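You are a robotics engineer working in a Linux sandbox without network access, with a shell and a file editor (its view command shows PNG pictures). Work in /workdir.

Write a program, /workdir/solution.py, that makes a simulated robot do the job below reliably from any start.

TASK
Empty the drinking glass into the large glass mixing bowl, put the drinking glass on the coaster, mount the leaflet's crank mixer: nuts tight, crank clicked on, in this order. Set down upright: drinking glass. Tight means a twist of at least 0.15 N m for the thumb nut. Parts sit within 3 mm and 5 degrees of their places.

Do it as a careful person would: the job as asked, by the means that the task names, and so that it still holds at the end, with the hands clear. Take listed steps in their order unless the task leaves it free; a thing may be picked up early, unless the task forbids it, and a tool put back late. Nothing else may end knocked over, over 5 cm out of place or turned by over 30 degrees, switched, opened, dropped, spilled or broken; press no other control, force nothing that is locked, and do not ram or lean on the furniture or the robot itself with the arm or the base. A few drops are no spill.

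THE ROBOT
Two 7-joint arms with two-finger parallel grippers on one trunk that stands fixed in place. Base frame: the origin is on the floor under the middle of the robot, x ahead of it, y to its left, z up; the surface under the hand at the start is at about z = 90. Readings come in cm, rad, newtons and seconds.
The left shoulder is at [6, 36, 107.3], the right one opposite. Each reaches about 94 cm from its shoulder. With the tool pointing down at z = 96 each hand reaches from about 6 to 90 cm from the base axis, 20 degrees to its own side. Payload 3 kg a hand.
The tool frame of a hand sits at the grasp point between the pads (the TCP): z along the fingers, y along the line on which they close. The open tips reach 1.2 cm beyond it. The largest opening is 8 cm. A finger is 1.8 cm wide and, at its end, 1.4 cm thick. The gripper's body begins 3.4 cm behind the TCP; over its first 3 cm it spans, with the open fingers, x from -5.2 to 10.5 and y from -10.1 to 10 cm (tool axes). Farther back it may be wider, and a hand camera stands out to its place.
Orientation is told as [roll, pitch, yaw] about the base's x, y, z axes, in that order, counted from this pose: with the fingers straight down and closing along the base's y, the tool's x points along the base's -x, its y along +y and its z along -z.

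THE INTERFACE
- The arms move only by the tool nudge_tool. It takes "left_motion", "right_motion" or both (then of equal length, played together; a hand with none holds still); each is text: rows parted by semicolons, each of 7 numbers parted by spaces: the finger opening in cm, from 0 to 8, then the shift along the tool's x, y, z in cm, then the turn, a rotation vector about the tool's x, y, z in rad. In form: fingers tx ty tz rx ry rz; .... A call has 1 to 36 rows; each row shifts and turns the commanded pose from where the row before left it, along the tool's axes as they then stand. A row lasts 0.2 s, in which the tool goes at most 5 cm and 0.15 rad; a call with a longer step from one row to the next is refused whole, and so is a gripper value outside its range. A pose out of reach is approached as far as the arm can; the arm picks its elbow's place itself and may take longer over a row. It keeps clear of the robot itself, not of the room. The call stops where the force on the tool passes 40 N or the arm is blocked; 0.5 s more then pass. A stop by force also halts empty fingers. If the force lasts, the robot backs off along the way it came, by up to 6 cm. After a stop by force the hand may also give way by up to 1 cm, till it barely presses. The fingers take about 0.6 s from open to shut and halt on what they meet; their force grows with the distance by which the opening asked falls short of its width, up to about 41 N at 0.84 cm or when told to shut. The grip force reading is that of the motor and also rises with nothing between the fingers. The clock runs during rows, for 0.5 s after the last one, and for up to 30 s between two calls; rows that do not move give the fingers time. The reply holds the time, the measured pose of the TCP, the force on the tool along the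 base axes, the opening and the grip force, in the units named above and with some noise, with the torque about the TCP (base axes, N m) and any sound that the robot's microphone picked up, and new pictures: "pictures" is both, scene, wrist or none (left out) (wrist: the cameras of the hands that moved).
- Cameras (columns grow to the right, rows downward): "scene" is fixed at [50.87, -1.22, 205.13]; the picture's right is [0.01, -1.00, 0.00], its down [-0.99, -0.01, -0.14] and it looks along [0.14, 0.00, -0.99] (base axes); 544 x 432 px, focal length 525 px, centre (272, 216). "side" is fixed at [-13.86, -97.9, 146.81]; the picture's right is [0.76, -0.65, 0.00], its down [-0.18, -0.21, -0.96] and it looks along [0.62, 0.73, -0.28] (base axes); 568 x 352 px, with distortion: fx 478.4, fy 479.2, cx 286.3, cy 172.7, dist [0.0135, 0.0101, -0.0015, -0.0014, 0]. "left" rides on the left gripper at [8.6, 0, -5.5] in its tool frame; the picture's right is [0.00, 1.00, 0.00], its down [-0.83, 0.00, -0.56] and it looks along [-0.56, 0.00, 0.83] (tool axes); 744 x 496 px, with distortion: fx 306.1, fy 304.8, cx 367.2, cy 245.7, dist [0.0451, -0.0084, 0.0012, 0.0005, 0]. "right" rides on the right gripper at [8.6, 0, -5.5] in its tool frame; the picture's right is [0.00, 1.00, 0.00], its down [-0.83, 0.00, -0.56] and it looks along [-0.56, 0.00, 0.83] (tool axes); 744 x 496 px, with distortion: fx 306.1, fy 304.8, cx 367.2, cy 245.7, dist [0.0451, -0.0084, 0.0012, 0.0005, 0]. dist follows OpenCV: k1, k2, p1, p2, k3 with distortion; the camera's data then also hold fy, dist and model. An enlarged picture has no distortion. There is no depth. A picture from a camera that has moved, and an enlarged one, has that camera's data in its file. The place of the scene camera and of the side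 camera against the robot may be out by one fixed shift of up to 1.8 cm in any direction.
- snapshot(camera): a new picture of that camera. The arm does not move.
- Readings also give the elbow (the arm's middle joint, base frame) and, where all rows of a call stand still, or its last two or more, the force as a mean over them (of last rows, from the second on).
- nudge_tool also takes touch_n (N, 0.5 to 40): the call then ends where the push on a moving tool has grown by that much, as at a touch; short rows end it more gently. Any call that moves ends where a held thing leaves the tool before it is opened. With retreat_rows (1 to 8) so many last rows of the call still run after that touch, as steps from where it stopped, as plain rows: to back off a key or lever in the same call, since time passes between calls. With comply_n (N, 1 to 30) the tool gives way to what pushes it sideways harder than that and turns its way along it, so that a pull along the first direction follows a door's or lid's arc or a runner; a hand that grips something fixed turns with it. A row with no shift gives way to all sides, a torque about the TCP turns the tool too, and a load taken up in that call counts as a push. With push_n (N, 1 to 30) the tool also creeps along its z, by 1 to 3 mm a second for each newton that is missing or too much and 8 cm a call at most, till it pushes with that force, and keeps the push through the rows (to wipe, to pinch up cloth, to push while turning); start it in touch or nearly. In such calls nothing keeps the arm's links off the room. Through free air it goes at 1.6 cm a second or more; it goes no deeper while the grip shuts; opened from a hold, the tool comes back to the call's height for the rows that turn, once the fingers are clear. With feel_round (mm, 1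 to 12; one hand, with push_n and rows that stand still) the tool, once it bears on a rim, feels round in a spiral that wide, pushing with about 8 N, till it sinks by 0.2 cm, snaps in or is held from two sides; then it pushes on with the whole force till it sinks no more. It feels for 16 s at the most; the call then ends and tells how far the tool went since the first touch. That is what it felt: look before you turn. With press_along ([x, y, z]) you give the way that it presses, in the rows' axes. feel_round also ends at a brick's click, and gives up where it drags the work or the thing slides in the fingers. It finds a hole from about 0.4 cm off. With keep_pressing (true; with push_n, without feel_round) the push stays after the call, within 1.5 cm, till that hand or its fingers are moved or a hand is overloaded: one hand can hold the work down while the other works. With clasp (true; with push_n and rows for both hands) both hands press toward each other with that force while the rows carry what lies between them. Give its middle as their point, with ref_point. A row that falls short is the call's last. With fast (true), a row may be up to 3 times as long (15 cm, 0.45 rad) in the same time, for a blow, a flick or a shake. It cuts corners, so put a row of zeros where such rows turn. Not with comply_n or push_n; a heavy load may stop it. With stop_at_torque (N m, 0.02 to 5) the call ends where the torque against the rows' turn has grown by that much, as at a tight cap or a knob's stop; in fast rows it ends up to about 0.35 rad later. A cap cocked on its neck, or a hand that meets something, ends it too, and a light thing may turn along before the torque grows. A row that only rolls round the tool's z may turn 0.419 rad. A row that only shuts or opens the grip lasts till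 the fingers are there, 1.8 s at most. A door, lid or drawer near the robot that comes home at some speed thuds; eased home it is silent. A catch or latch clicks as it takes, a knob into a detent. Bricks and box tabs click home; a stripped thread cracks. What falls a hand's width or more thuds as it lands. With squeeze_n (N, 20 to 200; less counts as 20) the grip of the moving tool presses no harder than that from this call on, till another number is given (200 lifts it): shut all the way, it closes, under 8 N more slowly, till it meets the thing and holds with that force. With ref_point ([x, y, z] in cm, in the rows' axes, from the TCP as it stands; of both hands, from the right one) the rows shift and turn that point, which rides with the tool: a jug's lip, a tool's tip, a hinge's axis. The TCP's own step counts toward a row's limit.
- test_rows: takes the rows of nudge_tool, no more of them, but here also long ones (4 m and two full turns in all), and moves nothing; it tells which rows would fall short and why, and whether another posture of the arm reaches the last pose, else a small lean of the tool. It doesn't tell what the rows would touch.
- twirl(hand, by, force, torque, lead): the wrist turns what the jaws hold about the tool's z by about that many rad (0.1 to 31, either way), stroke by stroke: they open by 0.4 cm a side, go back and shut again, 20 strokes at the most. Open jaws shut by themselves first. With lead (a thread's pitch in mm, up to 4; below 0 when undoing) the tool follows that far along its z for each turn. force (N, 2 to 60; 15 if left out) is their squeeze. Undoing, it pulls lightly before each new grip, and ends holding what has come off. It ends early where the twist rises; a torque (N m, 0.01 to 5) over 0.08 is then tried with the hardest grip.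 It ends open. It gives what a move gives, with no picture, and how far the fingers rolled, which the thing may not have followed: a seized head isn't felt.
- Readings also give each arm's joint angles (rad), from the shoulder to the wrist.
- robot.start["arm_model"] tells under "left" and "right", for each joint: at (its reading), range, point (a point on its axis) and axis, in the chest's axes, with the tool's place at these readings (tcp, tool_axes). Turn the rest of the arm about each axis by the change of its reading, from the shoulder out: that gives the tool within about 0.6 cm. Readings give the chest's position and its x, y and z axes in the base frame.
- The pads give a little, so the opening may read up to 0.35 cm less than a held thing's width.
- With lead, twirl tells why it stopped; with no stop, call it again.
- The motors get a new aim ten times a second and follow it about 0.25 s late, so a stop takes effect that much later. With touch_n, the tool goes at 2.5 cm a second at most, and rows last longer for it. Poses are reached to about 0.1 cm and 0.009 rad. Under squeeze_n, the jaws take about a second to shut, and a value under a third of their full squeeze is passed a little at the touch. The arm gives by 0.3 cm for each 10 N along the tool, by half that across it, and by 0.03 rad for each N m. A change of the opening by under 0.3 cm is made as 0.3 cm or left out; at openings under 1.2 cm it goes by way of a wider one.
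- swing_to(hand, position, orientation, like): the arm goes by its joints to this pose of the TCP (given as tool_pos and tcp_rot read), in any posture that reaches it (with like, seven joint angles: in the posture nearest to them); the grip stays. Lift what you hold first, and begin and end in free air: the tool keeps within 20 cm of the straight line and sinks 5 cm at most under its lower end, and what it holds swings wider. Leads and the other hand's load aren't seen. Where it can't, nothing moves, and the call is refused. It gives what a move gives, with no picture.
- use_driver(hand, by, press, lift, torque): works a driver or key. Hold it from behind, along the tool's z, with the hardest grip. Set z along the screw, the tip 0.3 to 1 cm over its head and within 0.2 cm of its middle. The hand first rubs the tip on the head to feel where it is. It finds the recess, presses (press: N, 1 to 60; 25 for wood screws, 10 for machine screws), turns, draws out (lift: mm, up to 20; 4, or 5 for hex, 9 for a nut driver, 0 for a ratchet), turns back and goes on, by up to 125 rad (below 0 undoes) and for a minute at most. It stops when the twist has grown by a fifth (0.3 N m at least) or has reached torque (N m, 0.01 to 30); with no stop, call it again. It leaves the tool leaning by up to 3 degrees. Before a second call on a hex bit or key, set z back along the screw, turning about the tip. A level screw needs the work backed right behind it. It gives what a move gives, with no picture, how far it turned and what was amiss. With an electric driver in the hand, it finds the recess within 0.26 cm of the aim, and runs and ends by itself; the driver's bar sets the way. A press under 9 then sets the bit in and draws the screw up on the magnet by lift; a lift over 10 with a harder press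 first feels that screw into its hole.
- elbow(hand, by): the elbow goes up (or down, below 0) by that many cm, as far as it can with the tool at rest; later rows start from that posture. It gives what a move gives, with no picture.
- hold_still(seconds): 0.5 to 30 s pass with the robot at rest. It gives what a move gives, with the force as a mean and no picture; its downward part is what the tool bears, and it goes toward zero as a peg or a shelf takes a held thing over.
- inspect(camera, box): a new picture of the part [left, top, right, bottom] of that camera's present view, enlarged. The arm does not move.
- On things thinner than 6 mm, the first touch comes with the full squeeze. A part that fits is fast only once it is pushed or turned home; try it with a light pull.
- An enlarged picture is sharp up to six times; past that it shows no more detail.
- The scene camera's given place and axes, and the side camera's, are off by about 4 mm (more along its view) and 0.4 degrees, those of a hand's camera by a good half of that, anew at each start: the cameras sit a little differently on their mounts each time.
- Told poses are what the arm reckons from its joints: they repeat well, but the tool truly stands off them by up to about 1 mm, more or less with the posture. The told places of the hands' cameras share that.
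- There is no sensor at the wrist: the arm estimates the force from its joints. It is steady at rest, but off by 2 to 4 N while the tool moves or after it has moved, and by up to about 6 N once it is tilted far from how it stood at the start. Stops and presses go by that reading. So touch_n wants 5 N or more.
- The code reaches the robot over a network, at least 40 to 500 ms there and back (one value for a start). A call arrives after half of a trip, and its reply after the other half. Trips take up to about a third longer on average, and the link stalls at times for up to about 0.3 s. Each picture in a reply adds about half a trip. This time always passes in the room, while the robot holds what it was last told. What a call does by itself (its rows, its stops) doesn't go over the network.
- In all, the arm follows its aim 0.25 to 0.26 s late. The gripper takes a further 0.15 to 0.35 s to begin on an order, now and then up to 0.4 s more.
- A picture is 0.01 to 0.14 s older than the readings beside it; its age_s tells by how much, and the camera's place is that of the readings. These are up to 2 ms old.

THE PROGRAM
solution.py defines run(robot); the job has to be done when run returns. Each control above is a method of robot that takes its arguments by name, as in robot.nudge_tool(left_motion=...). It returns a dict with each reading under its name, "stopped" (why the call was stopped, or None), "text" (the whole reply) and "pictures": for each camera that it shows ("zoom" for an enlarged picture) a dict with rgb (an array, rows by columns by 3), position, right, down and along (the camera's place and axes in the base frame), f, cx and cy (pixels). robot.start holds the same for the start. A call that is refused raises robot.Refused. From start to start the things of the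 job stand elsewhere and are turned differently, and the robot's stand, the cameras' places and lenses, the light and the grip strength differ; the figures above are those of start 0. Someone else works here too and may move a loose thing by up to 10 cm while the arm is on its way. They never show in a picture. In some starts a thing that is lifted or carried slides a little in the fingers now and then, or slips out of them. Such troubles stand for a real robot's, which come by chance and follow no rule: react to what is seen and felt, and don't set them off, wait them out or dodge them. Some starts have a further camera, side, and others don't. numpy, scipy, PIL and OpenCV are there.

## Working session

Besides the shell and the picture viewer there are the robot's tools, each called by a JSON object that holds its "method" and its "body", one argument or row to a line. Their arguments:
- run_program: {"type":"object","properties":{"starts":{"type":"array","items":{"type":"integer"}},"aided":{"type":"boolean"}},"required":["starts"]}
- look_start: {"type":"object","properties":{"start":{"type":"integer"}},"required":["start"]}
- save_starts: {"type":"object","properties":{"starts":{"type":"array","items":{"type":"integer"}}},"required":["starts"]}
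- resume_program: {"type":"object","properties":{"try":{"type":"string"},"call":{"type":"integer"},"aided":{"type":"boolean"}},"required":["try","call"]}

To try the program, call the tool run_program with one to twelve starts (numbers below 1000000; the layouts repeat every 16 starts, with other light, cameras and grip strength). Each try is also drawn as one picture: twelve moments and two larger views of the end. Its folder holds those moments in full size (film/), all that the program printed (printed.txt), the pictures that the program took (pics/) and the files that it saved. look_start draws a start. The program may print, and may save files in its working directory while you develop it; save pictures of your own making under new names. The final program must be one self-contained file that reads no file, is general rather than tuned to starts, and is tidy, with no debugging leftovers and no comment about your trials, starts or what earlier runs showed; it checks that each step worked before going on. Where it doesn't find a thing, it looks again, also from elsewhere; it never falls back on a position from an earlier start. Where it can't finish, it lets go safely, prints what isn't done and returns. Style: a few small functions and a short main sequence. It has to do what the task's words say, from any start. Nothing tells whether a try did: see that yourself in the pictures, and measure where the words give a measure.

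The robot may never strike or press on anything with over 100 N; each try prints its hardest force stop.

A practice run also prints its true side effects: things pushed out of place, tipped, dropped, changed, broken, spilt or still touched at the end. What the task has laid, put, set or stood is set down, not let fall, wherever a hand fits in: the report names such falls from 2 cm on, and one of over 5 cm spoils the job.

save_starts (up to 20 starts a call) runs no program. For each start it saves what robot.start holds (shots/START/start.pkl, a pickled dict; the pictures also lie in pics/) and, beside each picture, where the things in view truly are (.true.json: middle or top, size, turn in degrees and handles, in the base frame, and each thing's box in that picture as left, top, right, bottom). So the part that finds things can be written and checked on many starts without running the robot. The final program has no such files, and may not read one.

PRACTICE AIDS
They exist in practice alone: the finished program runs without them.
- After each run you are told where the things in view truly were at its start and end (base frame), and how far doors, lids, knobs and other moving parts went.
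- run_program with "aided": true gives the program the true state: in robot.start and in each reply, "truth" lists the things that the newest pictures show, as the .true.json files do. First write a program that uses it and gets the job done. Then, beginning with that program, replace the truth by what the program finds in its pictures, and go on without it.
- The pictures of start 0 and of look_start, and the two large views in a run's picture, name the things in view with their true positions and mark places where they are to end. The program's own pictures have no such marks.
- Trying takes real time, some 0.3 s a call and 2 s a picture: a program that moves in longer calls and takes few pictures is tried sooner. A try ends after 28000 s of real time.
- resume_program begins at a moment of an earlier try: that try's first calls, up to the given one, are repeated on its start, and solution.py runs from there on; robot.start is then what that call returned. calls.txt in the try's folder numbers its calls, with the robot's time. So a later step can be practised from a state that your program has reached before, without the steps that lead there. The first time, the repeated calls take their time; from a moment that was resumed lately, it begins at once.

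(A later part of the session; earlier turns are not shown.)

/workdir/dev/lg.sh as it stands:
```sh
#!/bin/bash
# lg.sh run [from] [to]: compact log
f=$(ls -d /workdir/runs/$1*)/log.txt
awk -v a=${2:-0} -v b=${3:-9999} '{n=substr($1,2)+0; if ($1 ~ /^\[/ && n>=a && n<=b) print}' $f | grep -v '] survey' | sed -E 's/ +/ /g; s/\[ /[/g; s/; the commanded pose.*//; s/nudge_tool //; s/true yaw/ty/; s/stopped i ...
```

{"method": "run_program", "body": {
  "starts": [96,97,98,99,100,101,102,103,104,105,106,107],
  "aided": true
}}

```text
start 96: the program ran to its end; ended at 1093 s after 588 calls; force stops 0; side effects: none; picture: runs/033_start96/film.png
truly, at the start (base frame, cm): drinking glass middle [75.4, -22.1, 95.4], turned -91.0 degrees; large glass mixing bowl middle [75.0, -5.0, 95.2], turned -90.0 degrees; coaster top [82.5, -35.5, 90.5], turned -105.0 degrees; mixer bridge middle [69.0, 26.5, 93.3], turned 0.0 degrees; beater middle [74.0, 8.8, 92.0], turned 107.0 degrees; beater middle [88.8, 24.4, 92.0], turned -138.0 degrees; gearbox middle [60.6, 17.1, 93.1], turned 169.0 degrees; thumb nut middle [59.1, -25.4, 91.6], turned -87.0 degrees; thumb nut middle [61.1, -30.3, 91.6], turned 165.0 degrees; crank middle [66.2, -25.7, 92.0], turned -70.0 degrees
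truly, at the end (base frame, cm): drinking glass middle [82.5, -35.2, 96.0], turned 134.0 degrees; large glass mixing bowl middle [75.0, -5.0, 95.2], turned -90.0 degrees; coaster top [82.5, -35.5, 90.5], turned -105.0 degrees; mixer bridge middle [75.0, -5.1, 101.6], turned -90.0 degrees; beater middle [75.0, -3.0, 97.5], turned 15.0 degrees; beater middle [75.0, -7.3, 97.5], turned 119.0 degrees; gearbox middle [75.0, -5.1, 104.3], turned 90.0 degrees; thumb nut middle [75.1, 3.1, 103.2], turned -114.0 degrees; thumb nut middle [75.0, -13.3, 103.2], turned 118.0 degrees; crank middle [75.0, -7.9, 107.7], turned -90.0 degrees; kitchen scale tare button middle [59.4, 57.5, 91.9], slid to -0.0 (shut 0.0, open 0.2)
truly, parts that move: kitchen scale tare button slides from 0 (shut) to 2 (open) mm: -0 at the start, -0 to -0 on the way, -0 at the end

start 97: the program ran to its end; ended at 994 s after 597 calls; force stops 0; side effects: none; picture: runs/033_start97/film.png
truly, at the start (base frame, cm): drinking glass middle [66.4, -2.8, 95.4], turned -90.0 degrees; large glass mixing bowl middle [59.0, 15.2, 95.2], turned -92.0 degrees; coaster top [69.9, -18.3, 90.5], turned -117.0 degrees; mixer bridge middle [59.0, 46.5, 93.3], turned 0.0 degrees; beater middle [79.4, 28.6, 91.6], turned 146.0 degrees; beater middle [75.3, 45.2, 92.4], turned -179.0 degrees; gearbox middle [55.9, 36.0, 93.1], turned 0.0 degrees; thumb nut middle [49.0, -5.7, 91.6], turned -87.0 degrees; thumb nut middle [51.1, -10.6, 91.6], turned -1.0 degrees; crank middle [55.7, -8.9, 93.1], turned -87.0 degrees; crank board middle [52.7, -9.0, 90.8], turned -87.0 degrees; glass flour bowl middle [59.0, -31.5, 94.5], turned -70.0 degrees; mixer board middle [62.5, 41.0, 95.6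], turned -90.0 degrees; coaster middle [69.9, -18.3, 90.3], turned -117.0 degrees
truly, at the end (base frame, cm): drinking glass middle [70.1, -18.2, 96.0], turned 91.0 degrees; large glass mixing bowl middle [59.0, 15.2, 95.2], turned -91.0 degrees; coaster top [69.9, -18.3, 90.5], turned -117.0 degrees; mixer bridge middle [58.9, 15.3, 101.6], turned -92.0 degrees; beater middle [58.8, 13.2, 97.5], turned 143.0 degrees; beater middle [59.0, 17.6, 97.5], turned 100.0 degrees; gearbox middle [59.0, 15.3, 104.3], turned -92.0 degrees; thumb nut middle [58.6, 7.1, 103.2], turned -128.0 degrees; thumb nut middle [59.2, 23.5, 103.2], turned -46.0 degrees; crank middle [58.9, 12.5, 107.7], turned -92.0 degrees; glass flour bowl middle [59.0, -31.5, 94.5], turned -70.0 degrees; balloon whisk middle [62.8, 57.5, 92.2], turned 4.0 degrees; rubber spatula middle [58.0, -49.0, 90.6], turned 3.0 degrees; pastry brush middle [59.0, -56.5, 90.6], turned -4.0 degrees; mixer board middle [62.5, 41.1, 95.6], turned -90.0 degrees
truly, parts that move: kitchen scale tare button slides from 0 (shut) to 2 (open) mm: -0 at the start, -0 to -0 on the way, -0 at the end
the fingers have no good hold on the gearbox
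the left arm fell short: stopped in row 4 (left hand): the held thing left the tool; the commanded pose is now the measured one

start 98: the program ran to its end; ended at 1422 s after 736 calls; force stops 0; side effects: none; picture: runs/033_start98/film.png
truly, at the start (base frame, cm): drinking glass middle [70.6, -22.9, 95.4], turned -80.0 degrees; large glass mixing bowl middle [70.0, -5.0, 95.2], turned -90.0 degrees; coaster top [74.6, -36.8, 90.5], turned -96.0 degrees; mixer bridge middle [63.9, 26.4, 93.3], turned 0.0 degrees; beater middle [73.8, 14.7, 97.4], turned -90.0 degrees; beater middle [82.2, 21.3, 92.0], turned 79.0 degrees; gearbox middle [58.7, 13.3, 93.1], turned -169.0 degrees; thumb nut middle [53.7, -26.0, 91.6], turned -90.0 degrees; thumb nut middle [53.7, -33.0, 91.6], turned -90.0 degrees; crank middle [61.9, -34.0, 91.8], turned -170.0 degrees; mixer board middle [67.4, 20.9, 95.6], turned -90.0 degrees
truly, at the end (base frame, cm): drinking glass middle [74.7, -37.1, 96.0], turned 131.0 degrees; large glass mixing bowl middle [70.0, -5.0, 95.2], turned -90.0 degrees; coaster top [74.7, -36.8, 90.5], turned -96.0 degrees; mixer bridge middle [70.0, -5.0, 101.6], turned -90.0 degrees; beater middle [70.1, -2.7, 97.5], turned -89.0 degrees; beater middle [70.0, -7.1, 97.5], turned 90.0 degrees; gearbox middle [70.1, -5.0, 104.3], turned -90.0 degrees; thumb nut middle [70.0, 3.2, 103.2], turned -111.0 degrees; thumb nut middle [70.0, -13.2, 103.2], turned -124.0 degrees; crank middle [70.0, -7.9, 107.7], turned -90.0 degrees; glass flour bowl middle [64.0, -51.5, 94.5], turned -70.0 degrees; balloon whisk middle [67.8, 37.5, 92.2], turned 4.0 degrees; crank board middle [57.2, -29.5, 90.8], turned -90.0 degrees
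truly, parts that move: kitchen scale tare button slides from 0 (shut) to 2 (open) mm: -0 at the start, -0 to -0 on the way, -0 at the end
the fingers have no good hold on the beater
the beater is not to be seen
there is no way to lift the beater
the fingers have no good hold on the beater
the beater is not to be seen

start 99: the program ran to its end; ended at 1236 s after 710 calls; force stops 0; side effects: none; picture: runs/033_start99/film.png
truly, at the start (base frame, cm): drinking glass middle [78.6, -12.5, 95.4], turned -86.0 degrees; large glass mixing bowl middle [75.0, 5.0, 95.2], turned -90.0 degrees; coaster top [85.4, -27.7, 90.5], turned -102.0 degrees; mixer bridge middle [69.0, 36.5, 93.3], turned 0.0 degrees; beater middle [60.6, 1.3, 91.7], turned 19.0 degrees; beater middle [61.3, 17.1, 92.1], turned 39.0 degrees; gearbox middle [65.9, 26.0, 93.1], turned 0.0 degrees; thumb nut middle [58.0, -15.9, 91.6], turned -85.0 degrees; thumb nut middle [58.6, -22.8, 91.6], turned -85.0 degrees; crank middle [63.9, -18.1, 92.0], turned -75.0 degrees; mixer board middle [72.5, 31.0, 95.6], turned -90.0 degrees
truly, at the end (base frame, cm): drinking glass middle [85.5, -27.6, 96.0], turned 154.0 degrees; large glass mixing bowl middle [75.0, 5.0, 95.2], turned -90.0 degrees; coaster top [85.5, -27.7, 90.5], turned -102.0 degrees; mixer bridge middle [75.1, 5.1, 101.6], turned -90.0 degrees; beater middle [75.0, 2.9, 97.5], turned 113.0 degrees; beater middle [75.0, 7.2, 97.5], turned 33.0 degrees; gearbox middle [75.1, 5.1, 104.3], turned -90.0 degrees; thumb nut middle [75.1, -3.1, 103.2], turned -125.0 degrees; thumb nut middle [75.0, 13.3, 103.2], turned -123.0 degrees; crank middle [75.1, 2.3, 107.7], turned -90.0 degrees
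the nut does not go home

start 100: the program ran to its end; ended at 837 s after 478 calls; force stops 0; side effects: none; picture: runs/033_start100/film.png
truly, at the start (base frame, cm): drinking glass middle [73.4, -3.3, 95.4], turned -83.0 degrees; large glass mixing bowl middle [70.0, 15.0, 95.2], turned -90.0 degrees; coaster top [72.5, -19.7, 90.5], turned -95.0 degrees; mixer bridge middle [65.1, 46.1, 93.3], turned -1.0 degrees; beater middle [74.9, 34.3, 97.4], turned -91.0 degrees; beater middle [81.7, 34.3, 97.4], turned -91.0 degrees; gearbox middle [61.9, 35.6, 93.1], turned -1.0 degrees; thumb nut middle [53.5, -4.8, 91.6], turned -81.0 degrees; thumb nut middle [54.6, -11.7, 91.6], turned -81.0 degrees; crank middle [60.8, -5.7, 92.0], turned -124.0 degrees; glass flour bowl middle [64.0, -31.5, 94.5], turned -70.0 degrees; crank board middle [57.5, -7.7, 90.8], turned -81.0 degrees
truly, at the end (base frame, cm): drinking glass middle [72.8, -19.7, 96.0], turned 97.0 degrees; large glass mixing bowl middle [70.0, 15.0, 95.2], turned -90.0 degrees; coaster top [72.5, -19.7, 90.5], turned -95.0 degrees; mixer bridge middle [70.1, 15.1, 101.6], turned -90.0 degrees; beater middle [70.2, 17.3, 97.5], turned -90.0 degrees; beater middle [70.1, 12.9, 97.5], turned -91.0 degrees; gearbox middle [70.1, 15.1, 104.3], turned -90.0 degrees; thumb nut middle [70.1, 23.3, 103.2], turned -113.0 degrees; thumb nut middle [70.1, 6.9, 103.2], turned -113.0 degrees; crank middle [70.1, 12.3, 107.7], turned -89.0 degrees; glass flour bowl middle [64.0, -31.5, 94.5], turned -70.0 degrees; balloon whisk middle [67.8, 57.5, 92.2], turned 4.0 degrees
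truly, parts that move: kitchen scale tare button slides from 0 (shut) to 2 (open) mm: -0 at the start, -0 to -0 on the way, -0 at the end

start 101: the program ran to its end; ended at 429 s after 274 calls; force stops 0; side effects: none; picture: runs/033_start101/film.png
truly, at the start (base frame, cm): drinking glass middle [82.2, -15.8, 95.4], turned -154.0 degrees; large glass mixing bowl middle [53.2, -0.8, 95.2], turned 0.0 degrees; coaster top [79.8, -32.4, 90.5], turned -120.0 degrees; mixer bridge middle [64.0, 31.5, 93.3], turned 0.0 degrees; beater middle [77.8, 9.0, 91.7], turned 12.0 degrees; beater middle [82.6, 23.3, 92.2], turned 107.0 degrees; gearbox middle [60.9, 21.0, 93.1], turned 0.0 degrees; thumb nut middle [53.4, -19.6, 91.6], turned -92.0 degrees; thumb nut middle [53.1, -26.6, 91.6], turned -92.0 degrees; crank middle [59.0, -20.7, 92.0], turned 88.0 degrees
truly, at the end (base frame, cm): drinking glass middle [79.9, -32.4, 96.0], turned 26.0 degrees; large glass mixing bowl middle [53.2, -0.8, 95.2], turned 0.0 degrees; coaster top [79.8, -32.4, 90.5], turned -120.0 degrees; mixer bridge middle [53.1, -0.9, 101.7], turned -90.0 degrees; beater middle [53.0, 1.3, 97.5], turned 54.0 degrees; beater middle [83.7, 22.5, 92.0], turned 106.0 degrees; gearbox middle [60.9, 21.0, 93.1], turned 0.0 degrees; thumb nut middle [53.4, -19.6, 91.6], turned -92.0 degrees; thumb nut middle [53.1, -26.6, 91.6], turned -92.0 degrees; crank middle [59.0, -20.7, 92.0], turned 88.0 degrees; kitchen scale tare button middle [54.4, 62.5, 91.9], slid to -0.0 (shut 0.0, open 0.2); glass flour bowl middle [64.0, -46.5, 94.5], turned -70.0 degrees; balloon whisk middle [67.8, 42.5, 92.2], turned 4.0 degrees
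truly, parts that move: kitchen scale tare button slides from 0 (shut) to 2 (open) mm: -0 at the start, -0 to -0 on the way, -0 at the end
the fingers have no good hold on the beater
there is no way to lift the beater
no hand can get at the beater
no hand can get at the beater
no hand can get at the beater

start 102: the program ran to its end; ended at 998 s after 511 calls; force stops 0; side effects: none; picture: runs/033_start102/film.png
truly, at the start (base frame, cm): drinking glass middle [78.7, -22.2, 95.4], turned -177.0 degrees; large glass mixing bowl middle [70.0, -5.0, 95.2], turned -90.0 degrees; coaster top [77.7, -36.8, 90.5], turned -64.0 degrees; mixer bridge middle [59.4, 25.8, 93.3], turned 0.0 degrees; beater middle [78.3, 22.5, 92.1], turned -84.0 degrees; beater middle [76.1, 14.0, 97.4], turned -90.0 degrees; gearbox middle [56.3, 15.3, 93.1], turned 0.0 degrees; thumb nut middle [53.0, -28.0, 91.6], turned -97.0 degrees; thumb nut middle [53.9, -32.4, 91.6], turned -76.0 degrees; crank middle [59.0, -24.0, 92.0], turned -61.0 degrees; glass flour bowl middle [64.0, -51.5, 94.5], turned -70.0 degrees; crank board middle [56.4, -28.1, 90.8], turned -76.0 degrees
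truly, at the end (base frame, cm): drinking glass middle [77.8, -36.6, 96.0], turned -12.0 degrees; large glass mixing bowl middle [70.0, -5.0, 95.2], turned -90.0 degrees; coaster top [77.8, -36.8, 90.5], turned -64.0 degrees; mixer bridge middle [70.0, -4.9, 101.6], turned -90.0 degrees; beater middle [69.9, -7.0, 97.5], turned 91.0 degrees; beater middle [70.1, -2.7, 97.5], turned -94.0 degrees; gearbox middle [70.0, -4.9, 104.3], turned -90.0 degrees; thumb nut middle [70.1, -13.1, 103.2], turned -126.0 degrees; thumb nut middle [70.0, 3.3, 103.2], turned -112.0 degrees; crank middle [70.0, -7.7, 107.7], turned -89.0 degrees; glass flour bowl middle [64.0, -51.5, 94.5], turned -70.0 degrees; balloon whisk middle [67.8, 37.5, 92.2], turned 4.0 degrees; crank board middle [56.4, -28.1, 90.8], turned -76.0 degrees
truly, parts that move: kitchen scale tare button slides from 0 (shut) to 2 (open) mm: -0 at the start, -0 to -0 on the way, -0 at the end

start 103: the program ran to its end; ended at 1044 s after 551 calls; force stops 0; side effects: none; picture: runs/033_start103/film.png
truly, at the start (base frame, cm): drinking glass middle [74.2, -24.2, 95.4], turned -2.0 degrees; large glass mixing bowl middle [63.6, -3.8, 95.2], turned 2.0 degrees; coaster top [68.5, -37.2, 90.5], turned -84.0 degrees; mixer bridge middle [59.0, 26.5, 93.3], turned 0.0 degrees; beater middle [78.7, -0.9, 91.7], turned 1.0 degrees; beater middle [75.7, 14.8, 97.4], turned -90.0 degrees; gearbox middle [48.8, 14.7, 93.1], turned -6.0 degrees; thumb nut middle [48.4, -25.9, 91.6], turned -81.0 degrees; thumb nut middle [49.6, -32.8, 91.6], turned -81.0 degrees; crank middle [55.4, -28.3, 93.1], turned -81.0 degrees; crank board middle [52.5, -28.8, 90.8], turned -81.0 degrees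; mixer board middle [62.5, 21.0, 95.6], turned -90.0 degrees; glass flour bowl middle [59.0, -51.5, 94.5], turned -70.0 degrees; coaster middle [68.5, -37.2, 90.3], turned -84.0 degrees; balloon whisk middle [62.8, 37.5, 92.2], turned 4.0 degrees
truly, at the end (base frame, cm): drinking glass middle [68.9, -37.3, 96.0], turned 148.0 degrees; large glass mixing bowl middle [63.4, -3.9, 95.2], turned 2.0 degrees; coaster top [68.5, -37.3, 90.5], turned -84.0 degrees; mixer bridge middle [63.4, -3.9, 101.6], turned -90.0 degrees; beater middle [63.4, -6.1, 97.5], turned 102.0 degrees; beater middle [63.2, -1.7, 97.5], turned -100.0 degrees; gearbox middle [63.4, -3.9, 104.3], turned -90.0 degrees; thumb nut middle [63.4, 4.3, 103.2], turned -121.0 degrees; thumb nut middle [63.3, -12.1, 103.2], turned -110.0 degrees; crank middle [63.4, -6.8, 107.7], turned -90.0 degrees; kitchen scale tare button middle [49.4, 57.5, 91.9], slid to -0.0 (shut 0.0, open 0.2); glass flour bowl middle [59.0, -51.5, 94.5], turned -70.0 degrees; balloon whisk middle [62.8, 37.5, 92.2], turned 4.0 degrees; crank board middle [52.5, -28.8, 90.8], turned -81.0 degrees; tablespoon middle [59.0, 46.0, 90.9], turned -2.0 degrees; kitchen scale middle [58.0, 63.0, 90.9], turned -90.0 degrees
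truly, parts that move: kitchen scale tare button slides from 0 (shut) to 2 (open) mm: -0 at the start, -0 to -0 on the way, -0 at the end
the bowl had to be slid away from the beater

start 104: the program ran to its end; ended at 913 s after 545 calls; force stops 0; side effects: spilled 238 ml or g; something was spilt; picture: runs/033_start104/film.png
truly, at the start (base frame, cm): drinking glass middle [69.7, -13.8, 95.4], turned -85.0 degrees; large glass mixing bowl middle [65.0, 5.0, 95.2], turned -90.0 degrees; coaster top [71.2, -27.1, 90.5], turned -119.0 degrees; mixer bridge middle [59.0, 36.5, 93.3], turned 0.0 degrees; beater middle [68.9, 24.8, 97.4], turned -90.0 degrees; beater middle [79.2, 28.7, 92.1], turned -135.0 degrees; gearbox middle [49.2, 22.0, 93.1], turned 9.0 degrees; thumb nut middle [48.5, -15.4, 91.6], turned -86.0 degrees; thumb nut middle [49.0, -22.4, 91.6], turned -86.0 degrees; crank middle [55.8, -15.9, 92.0], turned 179.0 degrees; crank board middle [52.3, -18.6, 90.8], turned -86.0 degrees; glass flour bowl middle [59.0, -41.5, 94.5], turned -70.0 degrees; mixer board middle [62.5, 31.0, 95.6], turned -90.0 degrees
truly, at the end (base frame, cm): drinking glass middle [71.0, -27.2, 96.0], turned 81.0 degrees; large glass mixing bowl middle [64.6, 4.9, 95.2], turned -86.0 degrees; coaster top [71.2, -27.1, 90.5], turned -119.0 degrees; mixer bridge middle [64.7, 4.9, 101.6], turned -90.0 degrees; beater middle [64.8, 7.1, 97.5], turned -103.0 degrees; beater middle [64.7, 2.7, 97.5], turned 101.0 degrees; gearbox middle [64.7, 4.8, 104.3], turned 90.0 degrees; thumb nut middle [64.7, 13.1, 103.2], turned -116.0 degrees; thumb nut middle [64.8, -3.3, 103.2], turned -121.0 degrees; crank middle [64.7, 2.0, 107.7], turned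 -90.0 degrees; glass flour bowl middle [59.0, -41.5, 94.5], turned -70.0 degrees; balloon whisk middle [62.8, 47.5, 92.2], turned 4.0 degrees
truly, parts that move: kitchen scale tare button slides from 0 (shut) to 2 (open) mm: -0 at the start, -0 to -0 on the way, -0 at the end
the gearbox is not where it was

start 105: the program ran to its end; ended at 925 s after 522 calls; force stops 0; side effects: none; picture: runs/033_start105/film.png
truly, at the start (base frame, cm): drinking glass middle [65.9, -14.3, 95.4], turned -91.0 degrees; large glass mixing bowl middle [65.0, 5.0, 95.2], turned -90.0 degrees; coaster top [69.6, -28.4, 90.5], turned -101.0 degrees; mixer bridge middle [59.0, 36.5, 93.3], turned 0.0 degrees; beater middle [68.0, 27.9, 97.1], turned 123.0 degrees; beater middle [77.7, 29.6, 92.1], turned 110.0 degrees; gearbox middle [52.4, 23.3, 93.1], turned 180.0 degrees; thumb nut middle [48.6, -15.2, 91.6], turned -94.0 degrees; thumb nut middle [43.9, -37.1, 90.8], turned -169.0 degrees; crank middle [54.8, -19.2, 93.1], turned -94.0 degrees; glass flour bowl middle [59.0, -41.5, 94.5], turned -70.0 degrees; mixer board middle [62.5, 31.0, 95.6], turned -90.0 degrees; crank board middle [51.8, -18.9, 90.8], turned -94.0 degrees
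truly, at the end (base frame, cm): drinking glass middle [69.7, -28.4, 96.0], turned 73.0 degrees; large glass mixing bowl middle [65.0, 5.0, 95.2], turned -90.0 degrees; coaster top [69.6, -28.4, 90.5], turned -101.0 degrees; mixer bridge middle [65.0, 4.9, 101.6], turned 90.0 degrees; beater middle [64.9, 7.1, 97.5], turned 123.0 degrees; beater middle [65.0, 2.8, 97.5], turned 150.0 degrees; gearbox middle [65.0, 5.0, 104.3], turned -90.0 degrees; thumb nut middle [65.0, -3.3, 103.2], turned -136.0 degrees; thumb nut middle [65.1, 13.1, 103.2], turned 162.0 degrees; crank middle [65.0, 2.1, 107.7], turned -90.0 degrees; glass flour bowl middle [59.0, -41.5, 94.5], turned -70.0 degrees; balloon whisk middle [62.8, 47.5, 92.2], turned 4.0 degrees
truly, parts that move: kitchen scale tare button slides from 0 (shut) to 2 (open) mm: -0 at the start, -0 to -0 on the way, -0 at the end

start 106: the program ran to its end; ended at 1318 s after 699 calls; force stops 0; side effects: none; picture: runs/033_start106/film.png
truly, at the start (base frame, cm): drinking glass middle [73.8, -13.8, 95.4], turned -97.0 degrees; large glass mixing bowl middle [70.0, 5.0, 95.2], turned -90.0 degrees; coaster top [80.2, -28.1, 90.5], turned -109.0 degrees; mixer bridge middle [64.0, 36.5, 93.3], turned 0.0 degrees; beater middle [80.2, 21.5, 92.1], turned 0.0 degrees; beater middle [81.4, 30.0, 92.4], turned -113.0 degrees; gearbox middle [60.9, 26.0, 93.1], turned 0.0 degrees; thumb nut middle [53.7, -16.0, 91.6], turned -90.0 degrees; thumb nut middle [53.7, -23.0, 91.6], turned -90.0 degrees; crank middle [62.6, -17.9, 92.0], turned 116.0 degrees
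truly, at the end (base frame, cm): drinking glass middle [79.9, -27.8, 96.0], turned 53.0 degrees; large glass mixing bowl middle [69.9, 4.9, 95.2], turned -90.0 degrees; coaster top [80.2, -28.1, 90.5], turned -109.0 degrees; mixer bridge middle [70.0, 5.0, 101.6], turned -90.0 degrees; beater middle [69.9, 7.3, 97.5], turned 79.0 degrees; beater middle [69.9, 2.8, 97.5], turned 146.0 degrees; gearbox middle [70.0, 5.0, 104.3], turned -90.0 degrees; thumb nut middle [69.9, -3.2, 103.2], turned -118.0 degrees; thumb nut middle [70.0, 13.2, 103.2], turned -132.0 degrees; crank middle [70.0, 2.2, 107.7], turned -90.0 degrees; glass flour bowl middle [64.0, -41.5, 94.5], turned -70.0 degrees; balloon whisk middle [67.8, 47.5, 92.2], turned 4.0 degrees
truly, parts that move: kitchen scale tare button slides from 0 (shut) to 2 (open) mm: -0 at the start, -0 to -0 on the way, -0 at the end
the beater is not where it was
the bowl had to be slid away from the beater
it found no way there; nothing moved

start 107: the program ran to its end; ended at 1218 s after 755 calls; force stops 0; side effects: spilled 335 ml or g; something was spilt; picture: runs/033_start107/film.png
truly, at the start (base frame, cm): drinking glass middle [76.5, -18.3, 95.4], turned -99.0 degrees; large glass mixing bowl middle [70.0, 0.0, 95.2], turned -90.0 degrees; coaster top [75.0, -31.7, 90.5], turned -94.0 degrees; mixer bridge middle [66.2, 31.3, 93.3], turned 0.0 degrees; beater middle [76.1, 19.6, 97.4], turned -90.0 degrees; beater middle [87.6, 30.4, 92.0], turned 22.0 degrees; gearbox middle [63.1, 20.8, 93.1], turned 0.0 degrees; thumb nut middle [53.9, -20.6, 91.6], turned -91.0 degrees; thumb nut middle [53.7, -27.6, 91.6], turned -91.0 degrees; crank middle [59.8, -25.4, 92.0],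 turned 65.0 degrees
truly, at the end (base frame, cm): drinking glass middle [74.9, -31.5, 96.0], turned 80.0 degrees; large glass mixing bowl middle [70.1, -0.1, 95.2], turned -90.0 degrees; coaster top [75.0, -31.7, 90.5], turned -94.0 degrees; mixer bridge middle [69.9, 0.0, 101.6], turned -90.0 degrees; beater middle [69.8, 2.2, 97.5], turned -33.0 degrees; beater middle [69.9, -2.3, 97.5], turned 56.0 degrees; gearbox middle [69.9, 0.0, 104.3], turned -89.0 degrees; thumb nut middle [69.9, -8.2, 103.2], turned -122.0 degrees; thumb nut middle [69.9, 8.2, 103.2], turned -132.0 degrees; crank middle [69.9, 2.8, 107.7], turned 90.0 degrees; kitchen scale tare button middle [54.4, 62.5, 91.9], slid to -0.0 (shut 0.0, open 0.2); glass flour bowl middle [64.0, -46.5, 94.5], turned -70.0 degrees; balloon whisk middle [67.8, 42.5, 92.2], turned 4.0 degrees
truly, parts that move: kitchen scale tare button slides from 0 (shut) to 2 (open) mm: -0 at the start, -0 to -0 on the way, -0 at the end
the left arm fell short: stopped in row 5 (left hand): the held thing left the tool; the commanded pose is now the measured one
the beater is not where it was
the gearbox is not where it was
the right arm fell short: stopped in row 7 (right hand): the held thing left the tool; the commanded pose is now the measured one
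```

```bash
cd /workdir; W=200 dev/lg.sh 033_start104 0 110; echo; W=200 dev/lg.sh 033_start107 0 150
```

```text
[0] ==== step 0 pour clock 0 real 0
[32] planned in 0 s
[32] approach glass right w 7.8 use 2 [69.62 -13.8 98. ] lean 0 yaw 0 None
[35] meas glass [0.51, 0.51, 0.51, 0.51, 0.51, 0.51, 0.51] n1 moved 0.11 at [69.71 -13.85 95.4 ] yaw 0.0 tilt 0.0 ERR [0.01 -0.05 0. ] ty -85.0 tilt 0
[39] meas glass [0.58, 0.58, 0.58, 0.58, 0.58, 0.58, 0.58] n2 moved 0.05 at [69.72 -13.84 95.4 ] yaw 0.0 tilt 0.0 ERR [0.02 -0.04 0. ] ty -85.0 tilt 0
[40] at [69.67 -13.76 97.95] lean 0 yaw -0 q [0.34 0.47 -0.01 1.65 0.01 1.02 0.33]
[42] meas glass [0.69] n1 moved 0.03 at [69.71 -13.8 95.4 ] yaw 0.0 tilt 0.0 ERR [0.01 -0. 0. ] ty -85.0 tilt 0
[42] closed 7.7 34.0
[44] held glass [0.63, 0.71, 0.73] 0.73 slid 0.07 w 7.7 at [69.72 -13.86 101.84] yaw 0.0 tilt 0.0 ERR [0.02 -0.06 -0.06] ty -85.0 tilt 0
[47] held glass [0.43, 0.45, 0.54] 0.54 slid 0.19 w 7.7 at [61.98 -0.53 108.21] yaw 169.6 tilt 1.1 ERR [-0.02 -0.03 0.01] ty 85.0 tilt 0
[47] minded bowl [0.24]
[51] held glass [0.63, 0.64, 0.7] 0.7 slid 0.28 w 7.7 at [66.74 3.04 110.53] yaw -10.5 tilt 108.3 ERR [0.14 0.14 0.03] ty 79.0 tilt 107
[52] ==== step 1 mount glass clock 108.6 real 457
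[54] lower glass on coaster [71.03 -27.21 98.67] lean 0 yaw 165
[56] held glass [0.43, 0.52, 0.57] 0.57 slid 0.14 w 7.7 at [71.04 -27.02 97.95] yaw 165.0 tilt 0.8 ERR [0.04 0.18 -0.15] ty 81.0 tilt 1
[56] meas coaster [0.59, 0.58, 0.59, 0.59, 0.59, 0.59, 0.58] n1 moved 0.00 at [71.07 -27.1 90.3 ] yaw 0.3 tilt 0.0 ERR [-0.13 -0. 0. ] ty -119.0 tilt 0
[61] held glass [0.58, 0.6, 0.61] 0.61 slid 0.01 w 7.7 at [71.12 -27.06 95.87] yaw 165.4 tilt 0.4 ERR [0.02 0.14 -0.13] ty 81.0 tilt 0
[61] lowered True off [0.08 0.04 -0.13] dist 0.18 q [-0.02 0.41 0.18 1.74 -0.09 0.99 -2.7 ]
[64] meas glass [0.38, 0.38, 0.39, 0.39, 0.38, 0.37, 0.37] n1 moved 0.09 at [71.14 -27.05 96. ] yaw 165.3 tilt 0.0 ERR [0.14 0.15 0. ] ty 81.0 tilt 0
[64] put done
[64] ==== step 2 mount bridge clock 125.0 real 501
[70] meas bowl [0.89] n1 moved 0.18 at [65. 5.02 95.15] yaw 0.1 tilt 0.0 ERR [-0. 0.02 -0.05] ty -90.0 tilt 0
[73] planned in 1 s
[73] approach bridge left w 4.8 use 2 [58.97 36.71 93. ] lean 0 yaw -0 None
[76] meas bridge [0.72] n1 moved 0.21 at [59.09 36.63 93.3 ] yaw -0.2 tilt 0.0 ERR [0.09 0.13 0. ] ty 0.0 tilt 0
[79] meas bridge [0.76] n2 moved 0.08 at [59.09 36.63 93.3 ] yaw -0.2 tilt 0.0 ERR [0.09 0.13 0. ] ty 0.0 tilt 0
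[80] at [59.06 36.63 92.96] lean 0 yaw 0 q [0.15 0.15 -0.17 2.28 0.04 0.71 -0.04]
[82] meas bridge [0.86] n1 moved 0.08 at [59.09 36.65 93.3 ] yaw -0.1 tilt 0.0 ERR [0.09 0.15 -0. ] ty 0.0 tilt 0
[82] closed 4.79 34.4
[84] held bridge [0.77, 0.79, 0.79] 0.79 slid 0.04 w 4.79 at [59.04 36.65 99.03] yaw -0.2 tilt 0.1 ERR [0.14 0.15 -0.07] ty 0.0 tilt 0
[86] lower bridge on bowl [64.95 5.02 101.33] lean 0 yaw -90
[88] held bridge [0.68, 0.7, 0.74] 0.74 slid 0.08 w 4.79 at [64.98 4.91 104.53] yaw -89.8 tilt 0.3 ERR [0.08 0.01 -0.07] ty -90.0 tilt 0
[88] minded bowl [0.21]
[93] held bridge [0.7, 0.7, 0.72] 0.72 slid 0.04 w 4.79 at [65.01 4.95 101.56] yaw -89.8 tilt 0.2 ERR [0.11 0.05 -0.14] ty -90.0 tilt 0
[93] lowered True off [0.02 -0.07 -0.09] dist 0.14 q [0.4 0.41 0.09 1.66 -0.04 1.07 -1.06]
[96] meas bridge [0.66] n1 moved 0.13 at [64.99 4.97 101.65] yaw -89.8 tilt 0.0 ERR [0.09 0.07 -0.05] ty -90.0 tilt 0
[96] put done
[96] ==== step 3 mount beater clock 173.8 real 590
[99] planned in 8 s
[99] approach beater left w 1.4 use 2 [68.92 24.89 102.88] lean 1 yaw 1 None
[102] meas beater [0.44, 0.61, 0.6, 0.44, 0.44, 0.42, 0.61, 0.45, 0.45] n1 moved 0.25 at [69.17 24.88 97.15] yaw 1.1 tilt 1.2 ERR [0.27 0.08 -0.25] ty -90.0 tilt 0
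[105] meas beater [0.64] n2 moved 0.21 at [69.07 24.93 97.24] yaw 1.1 tilt 0.6 ERR [0.17 0.13 -0.16] ty -90.0 tilt 0
[106] at [69.06 24.91 102.98] lean 1 yaw 1 q [0.12 0.3 0.06 1.77 -0.02 1.05 0.21]
[108] meas beater [0.65] n1 moved 0.14 at [69.16 24.94 97.22] yaw 1.1 tilt 0.2 ERR [0.26 0.14 -0.18] ty -90.0 tilt 0
[108] closed 1.29 34.1
[110] held beater [0.56, 0.58, 0.62] 0.62 slid 0.05 w 1.29 at [69.13 24.96 107.72] yaw 1.1 tilt 0.1 ERR [0.23 0.16 -0.18] ty -90.0 tilt 0

[0] ==== step 0 pour clock 0 real 0
[32] planned in 0 s
[32] approach glass right w 7.8 use 2 [76.62 -18.16 98. ] lean 0 yaw -0 None
[35] meas glass [0.44, 0.45, 0.45, 0.44, 0.44, 0.43, 0.44] n1 moved 0.19 at [76.56 -18.33 95.4 ] yaw -0.0 tilt 0.0 ERR [0.06 -0.03 0. ] ty -99.0 tilt 0
[39] meas glass [0.5, 0.5, 0.51, 0.5, 0.5, 0.49, 0.5] n2 moved 0.03 at [76.56 -18.34 95.4 ] yaw -0.0 tilt 0.0 ERR [0.06 -0.04 0. ] ty -99.0 tilt 0
[40] at [76.49 -18.32 98.04] lean 0 yaw 0 q [0.36 0.65 -0.15 1.36 0.1 1.14 0.19]
[42] meas glass [0.64] n1 moved 0.06 at [76.53 -18.35 95.4 ] yaw -0.0 tilt 0.0 ERR [0.03 -0.05 -0. ] ty -99.0 tilt 0
[42] closed 7.66 40.6
[44] held glass [0.66, 0.67, 0.72] 0.72 slid 0.01 w 7.66 at [76.54 -18.39 101.88] yaw -0.0 tilt 0.1 ERR [0.04 -0.09 -0.02] ty -99.0 tilt 0
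[47] held glass [0.29, 0.61, 0.64] 0.64 slid 0.17 w 7.66 at [66.6 -4.13 107.91] yaw 179.2 tilt 0.5 ERR [0. -0.03 -0.19] ty 80.0 tilt 0
[47] minded bowl [0.24]
[51] held glass [0.62, 0.69, 0.7] 0.7 slid 0.08 w 7.64 at [71.67 -1.18 110.47] yaw -0.9 tilt 108.0 ERR [0.07 0.02 -0.03] ty 93.0 tilt 107
[52] ==== step 1 mount glass clock 106.3 real 722
[54] lower glass on coaster [74.98 -31.5 98.75] lean 0 yaw 180
[56] held glass [0.6, 0.6, 0.62] 0.62 slid 0.08 w 7.64 at [75.04 -31.48 98.09] yaw 179.7 tilt 0.4 ERR [0.14 -0.08 -0.21] ty 80.0 tilt 1
[56] meas coaster [0.6, 0.55, 0.59, 0.6, 0.6, 0.6, 0.59] n1 moved 0.00 at [74.91 -31.5 90.3 ] yaw -0.5 tilt 0.0 ERR [-0.09 0.2 0. ] ty -94.0 tilt 0
[60] right [74.95, -31.56, 98.64] F [-0.2, 0.2, 0.0] op 7.64 ["r 13: TOUCH
[61] held glass [0.58, 0.62, 0.64] 0.64 slid 0.06 w 7.64 at [74.96 -31.56 95.87] yaw 179.3 tilt 0.2 ERR [0.06 -0.06 -0.13] ty 80.0 tilt 1
[61] lowered True off [0.06 -0.05 -0.13] dist 0.16 q [-0.07 0.52 0.17 1.57 -0.09 1.06 -3.01]
[64] meas glass [0.42, 0.42, 0.42, 0.42, 0.43, 0.43, 0.42] n1 moved 0.10 at [74.98 -31.56 96. ] yaw 179.5 tilt 0.0 ERR [0.18 -0.06 0. ] ty 80.0 tilt 0
[64] put done
[64] ==== step 2 mount bridge clock 123.1 real 825
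[70] meas bowl [0.93] n1 moved 0.17 at [70.01 0.2 95.15] yaw 0.1 tilt 0.0 ERR [0.01 0.2 -0.05] ty -90.0 tilt 0
[73] planned in 0 s
[73] approach bridge left w 4.8 use 2 [61.19 31.54 93. ] lean 0 yaw -0 None
[76] meas bridge [0.75] n1 moved 0.48 at [66.13 31.13 93.3 ] yaw -0.7 tilt 0.0 ERR [-0.07 -0.17 0. ] ty 0.0 tilt 0
[79] meas bridge [0.78] n2 moved 0.07 at [66.14 31.12 93.3 ] yaw -0.7 tilt 0.0 ERR [-0.06 -0.18 0. ] ty 0.0 tilt 0
[80] at [61.11 31.12 92.94] lean 0 yaw -1 q [0.29 0.21 -0.2 2.19 0.06 0.74 0.04]
[82] meas bridge [0.79] n1 moved 0.10 at [66.17 31.05 93.3 ] yaw -0.4 tilt 0.0 ERR [-0.03 -0.15 -0. ] ty 0.0 tilt 0
[82] closed 4.76 39.2
[84] held bridge [0.77, 0.77, 0.77] 0.77 slid 0.02 w 4.76 at [66.15 31.11 98.96] yaw -0.3 tilt 0.3 ERR [-0.05 -0.19 0.06] ty 0.0 tilt 0
[86] lower bridge on bowl [70.05 5.25 101.28] lean 0 yaw -90
[88] held bridge [0.78, 0.78, 0.78] 0.78 slid 0.05 w 4.76 at [69.95 0.26 104.63] yaw -90.3 tilt 0.4 ERR [-0.15 -0.04 0.03] ty -90.0 tilt 0
[88] minded bowl [0.32]
[92] left [70.1, 5.17, 101.62] F [-0.4, -1.1, -1.8] op 4.76 ["r 19: TOUCH
[93] held bridge [0.78, 0.78, 0.77] 0.78 slid 0.04 w 4.76 at [69.97 0.12 102.03] yaw -90.1 tilt 0.5 ERR [-0.23 0.02 0.03] ty -90.0 tilt 1
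[93] lowered False off [-0.04 -0.08 0.38] dist 0.51 q [0.43 0.56 0.02 1.42 0. 1.16 -1.13]
[94] lower bridge on bowl [70.13 5.25 101.28] lean 0 yaw -90
[96] held bridge [0.78, 0.78, 0.79] 0.79 slid 0.02 w 4.76 at [69.96 0.12 104.76] yaw -90.0 tilt 0.2 ERR [-0.24 0.02 -0.04] ty -90.0 tilt 0
[96] minded bowl [0.3]
[100] left [70.07, 5.24, 101.53] F [-1.4, -0.7, 0.0] op 4.76 ["r 20: TOUCH
[101] held bridge [0.79, 0.79, 0.78] 0.79 slid 0.01 w 4.76 at [69.97 0.19 101.99] yaw -89.9 tilt 1.1 ERR [-0.23 -0.01 -0.01] ty -90.0 tilt 2
[101] lowered False off [-0.04 -0.01 0.34] dist 0.58 q [0.42 0.56 0.03 1.42 0. 1.16 -1.13]
[102] lower bridge on bowl [70.11 5.25 101.28] lean 0 yaw -90
[104] held bridge [0.79, 0.79, 0.79] 0.79 slid 0.01 w 4.76 at [70. 0.25 104.61] yaw -89.9 tilt 0.0 ERR [-0.2 -0.05 -0.09] ty -89.0 tilt 1
[104] minded bowl [0.32]
[108] left [70.03, 5.16, 101.49] F [-0.6, -0.2, 0.0] op 4.76 ["r 21: TOUCH
[109] held bridge [0.79, 0.79, 0.78] 0.79 slid 0.02 w 4.76 at [69.91 0.1 101.9 ] yaw -89.9 tilt 0.5 ERR [-0.19 0. 0. ] ty -90.0 tilt 1
[109] lowered True off [-0.1 -0.09 0.25] dist 0.39 q [0.42 0.55 0.03 1.43 -0.01 1.16 -1.12]
[112] meas bridge [0.69] n1 moved 0.12 at [69.93 0.15 101.65] yaw -90.1 tilt 0.0 ERR [-0.17 0.05 -0.05] ty -90.0 tilt 0
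[112] put done
[112] ==== step 3 mount beater clock 195.5 real 981
[115] planned in 9 s
[115] approach beater left w 1.4 use 2 [75.98 19.65 103.16] lean 2 yaw 16 None
[118] meas beater [0.67] n1 moved 0.22 at [76.3 19.62 97.4 ] yaw 1.0 tilt 2.1 ERR [0.2 0.02 0. ] ty -90.0 tilt 0
[121] meas beater [0.68] n2 moved 0.14 at [76.29 19.54 97.36] yaw 1.0 tilt 1.6 ERR [0.19 -0.06 -0.04] ty -90.0 tilt 0
[122] at [76.13 19.49 103.09] lean 2 yaw 16 q [0.19 0.56 0.05 1.38 -0.04 1.17 0.53]
[124] meas beater [0.72] n1 moved 0.11 at [76.31 19.52 97.34] yaw 1.0 tilt 0.8 ERR [0.21 -0.08 -0.06] ty -90.0 tilt 0
[124] closed 1.27 40.3
[125] left {} [76.11, 19.52, 111.62] F [0.4, 0.2, -1.1] op 0.0 ['r 5: the held thing left the tool
[125] TROUBLE in go the left arm fell short: r 5: the held thing left the tool
[125] PRINT the left arm fell short: r 5: the held thing left the tool
[125] LETGO
```

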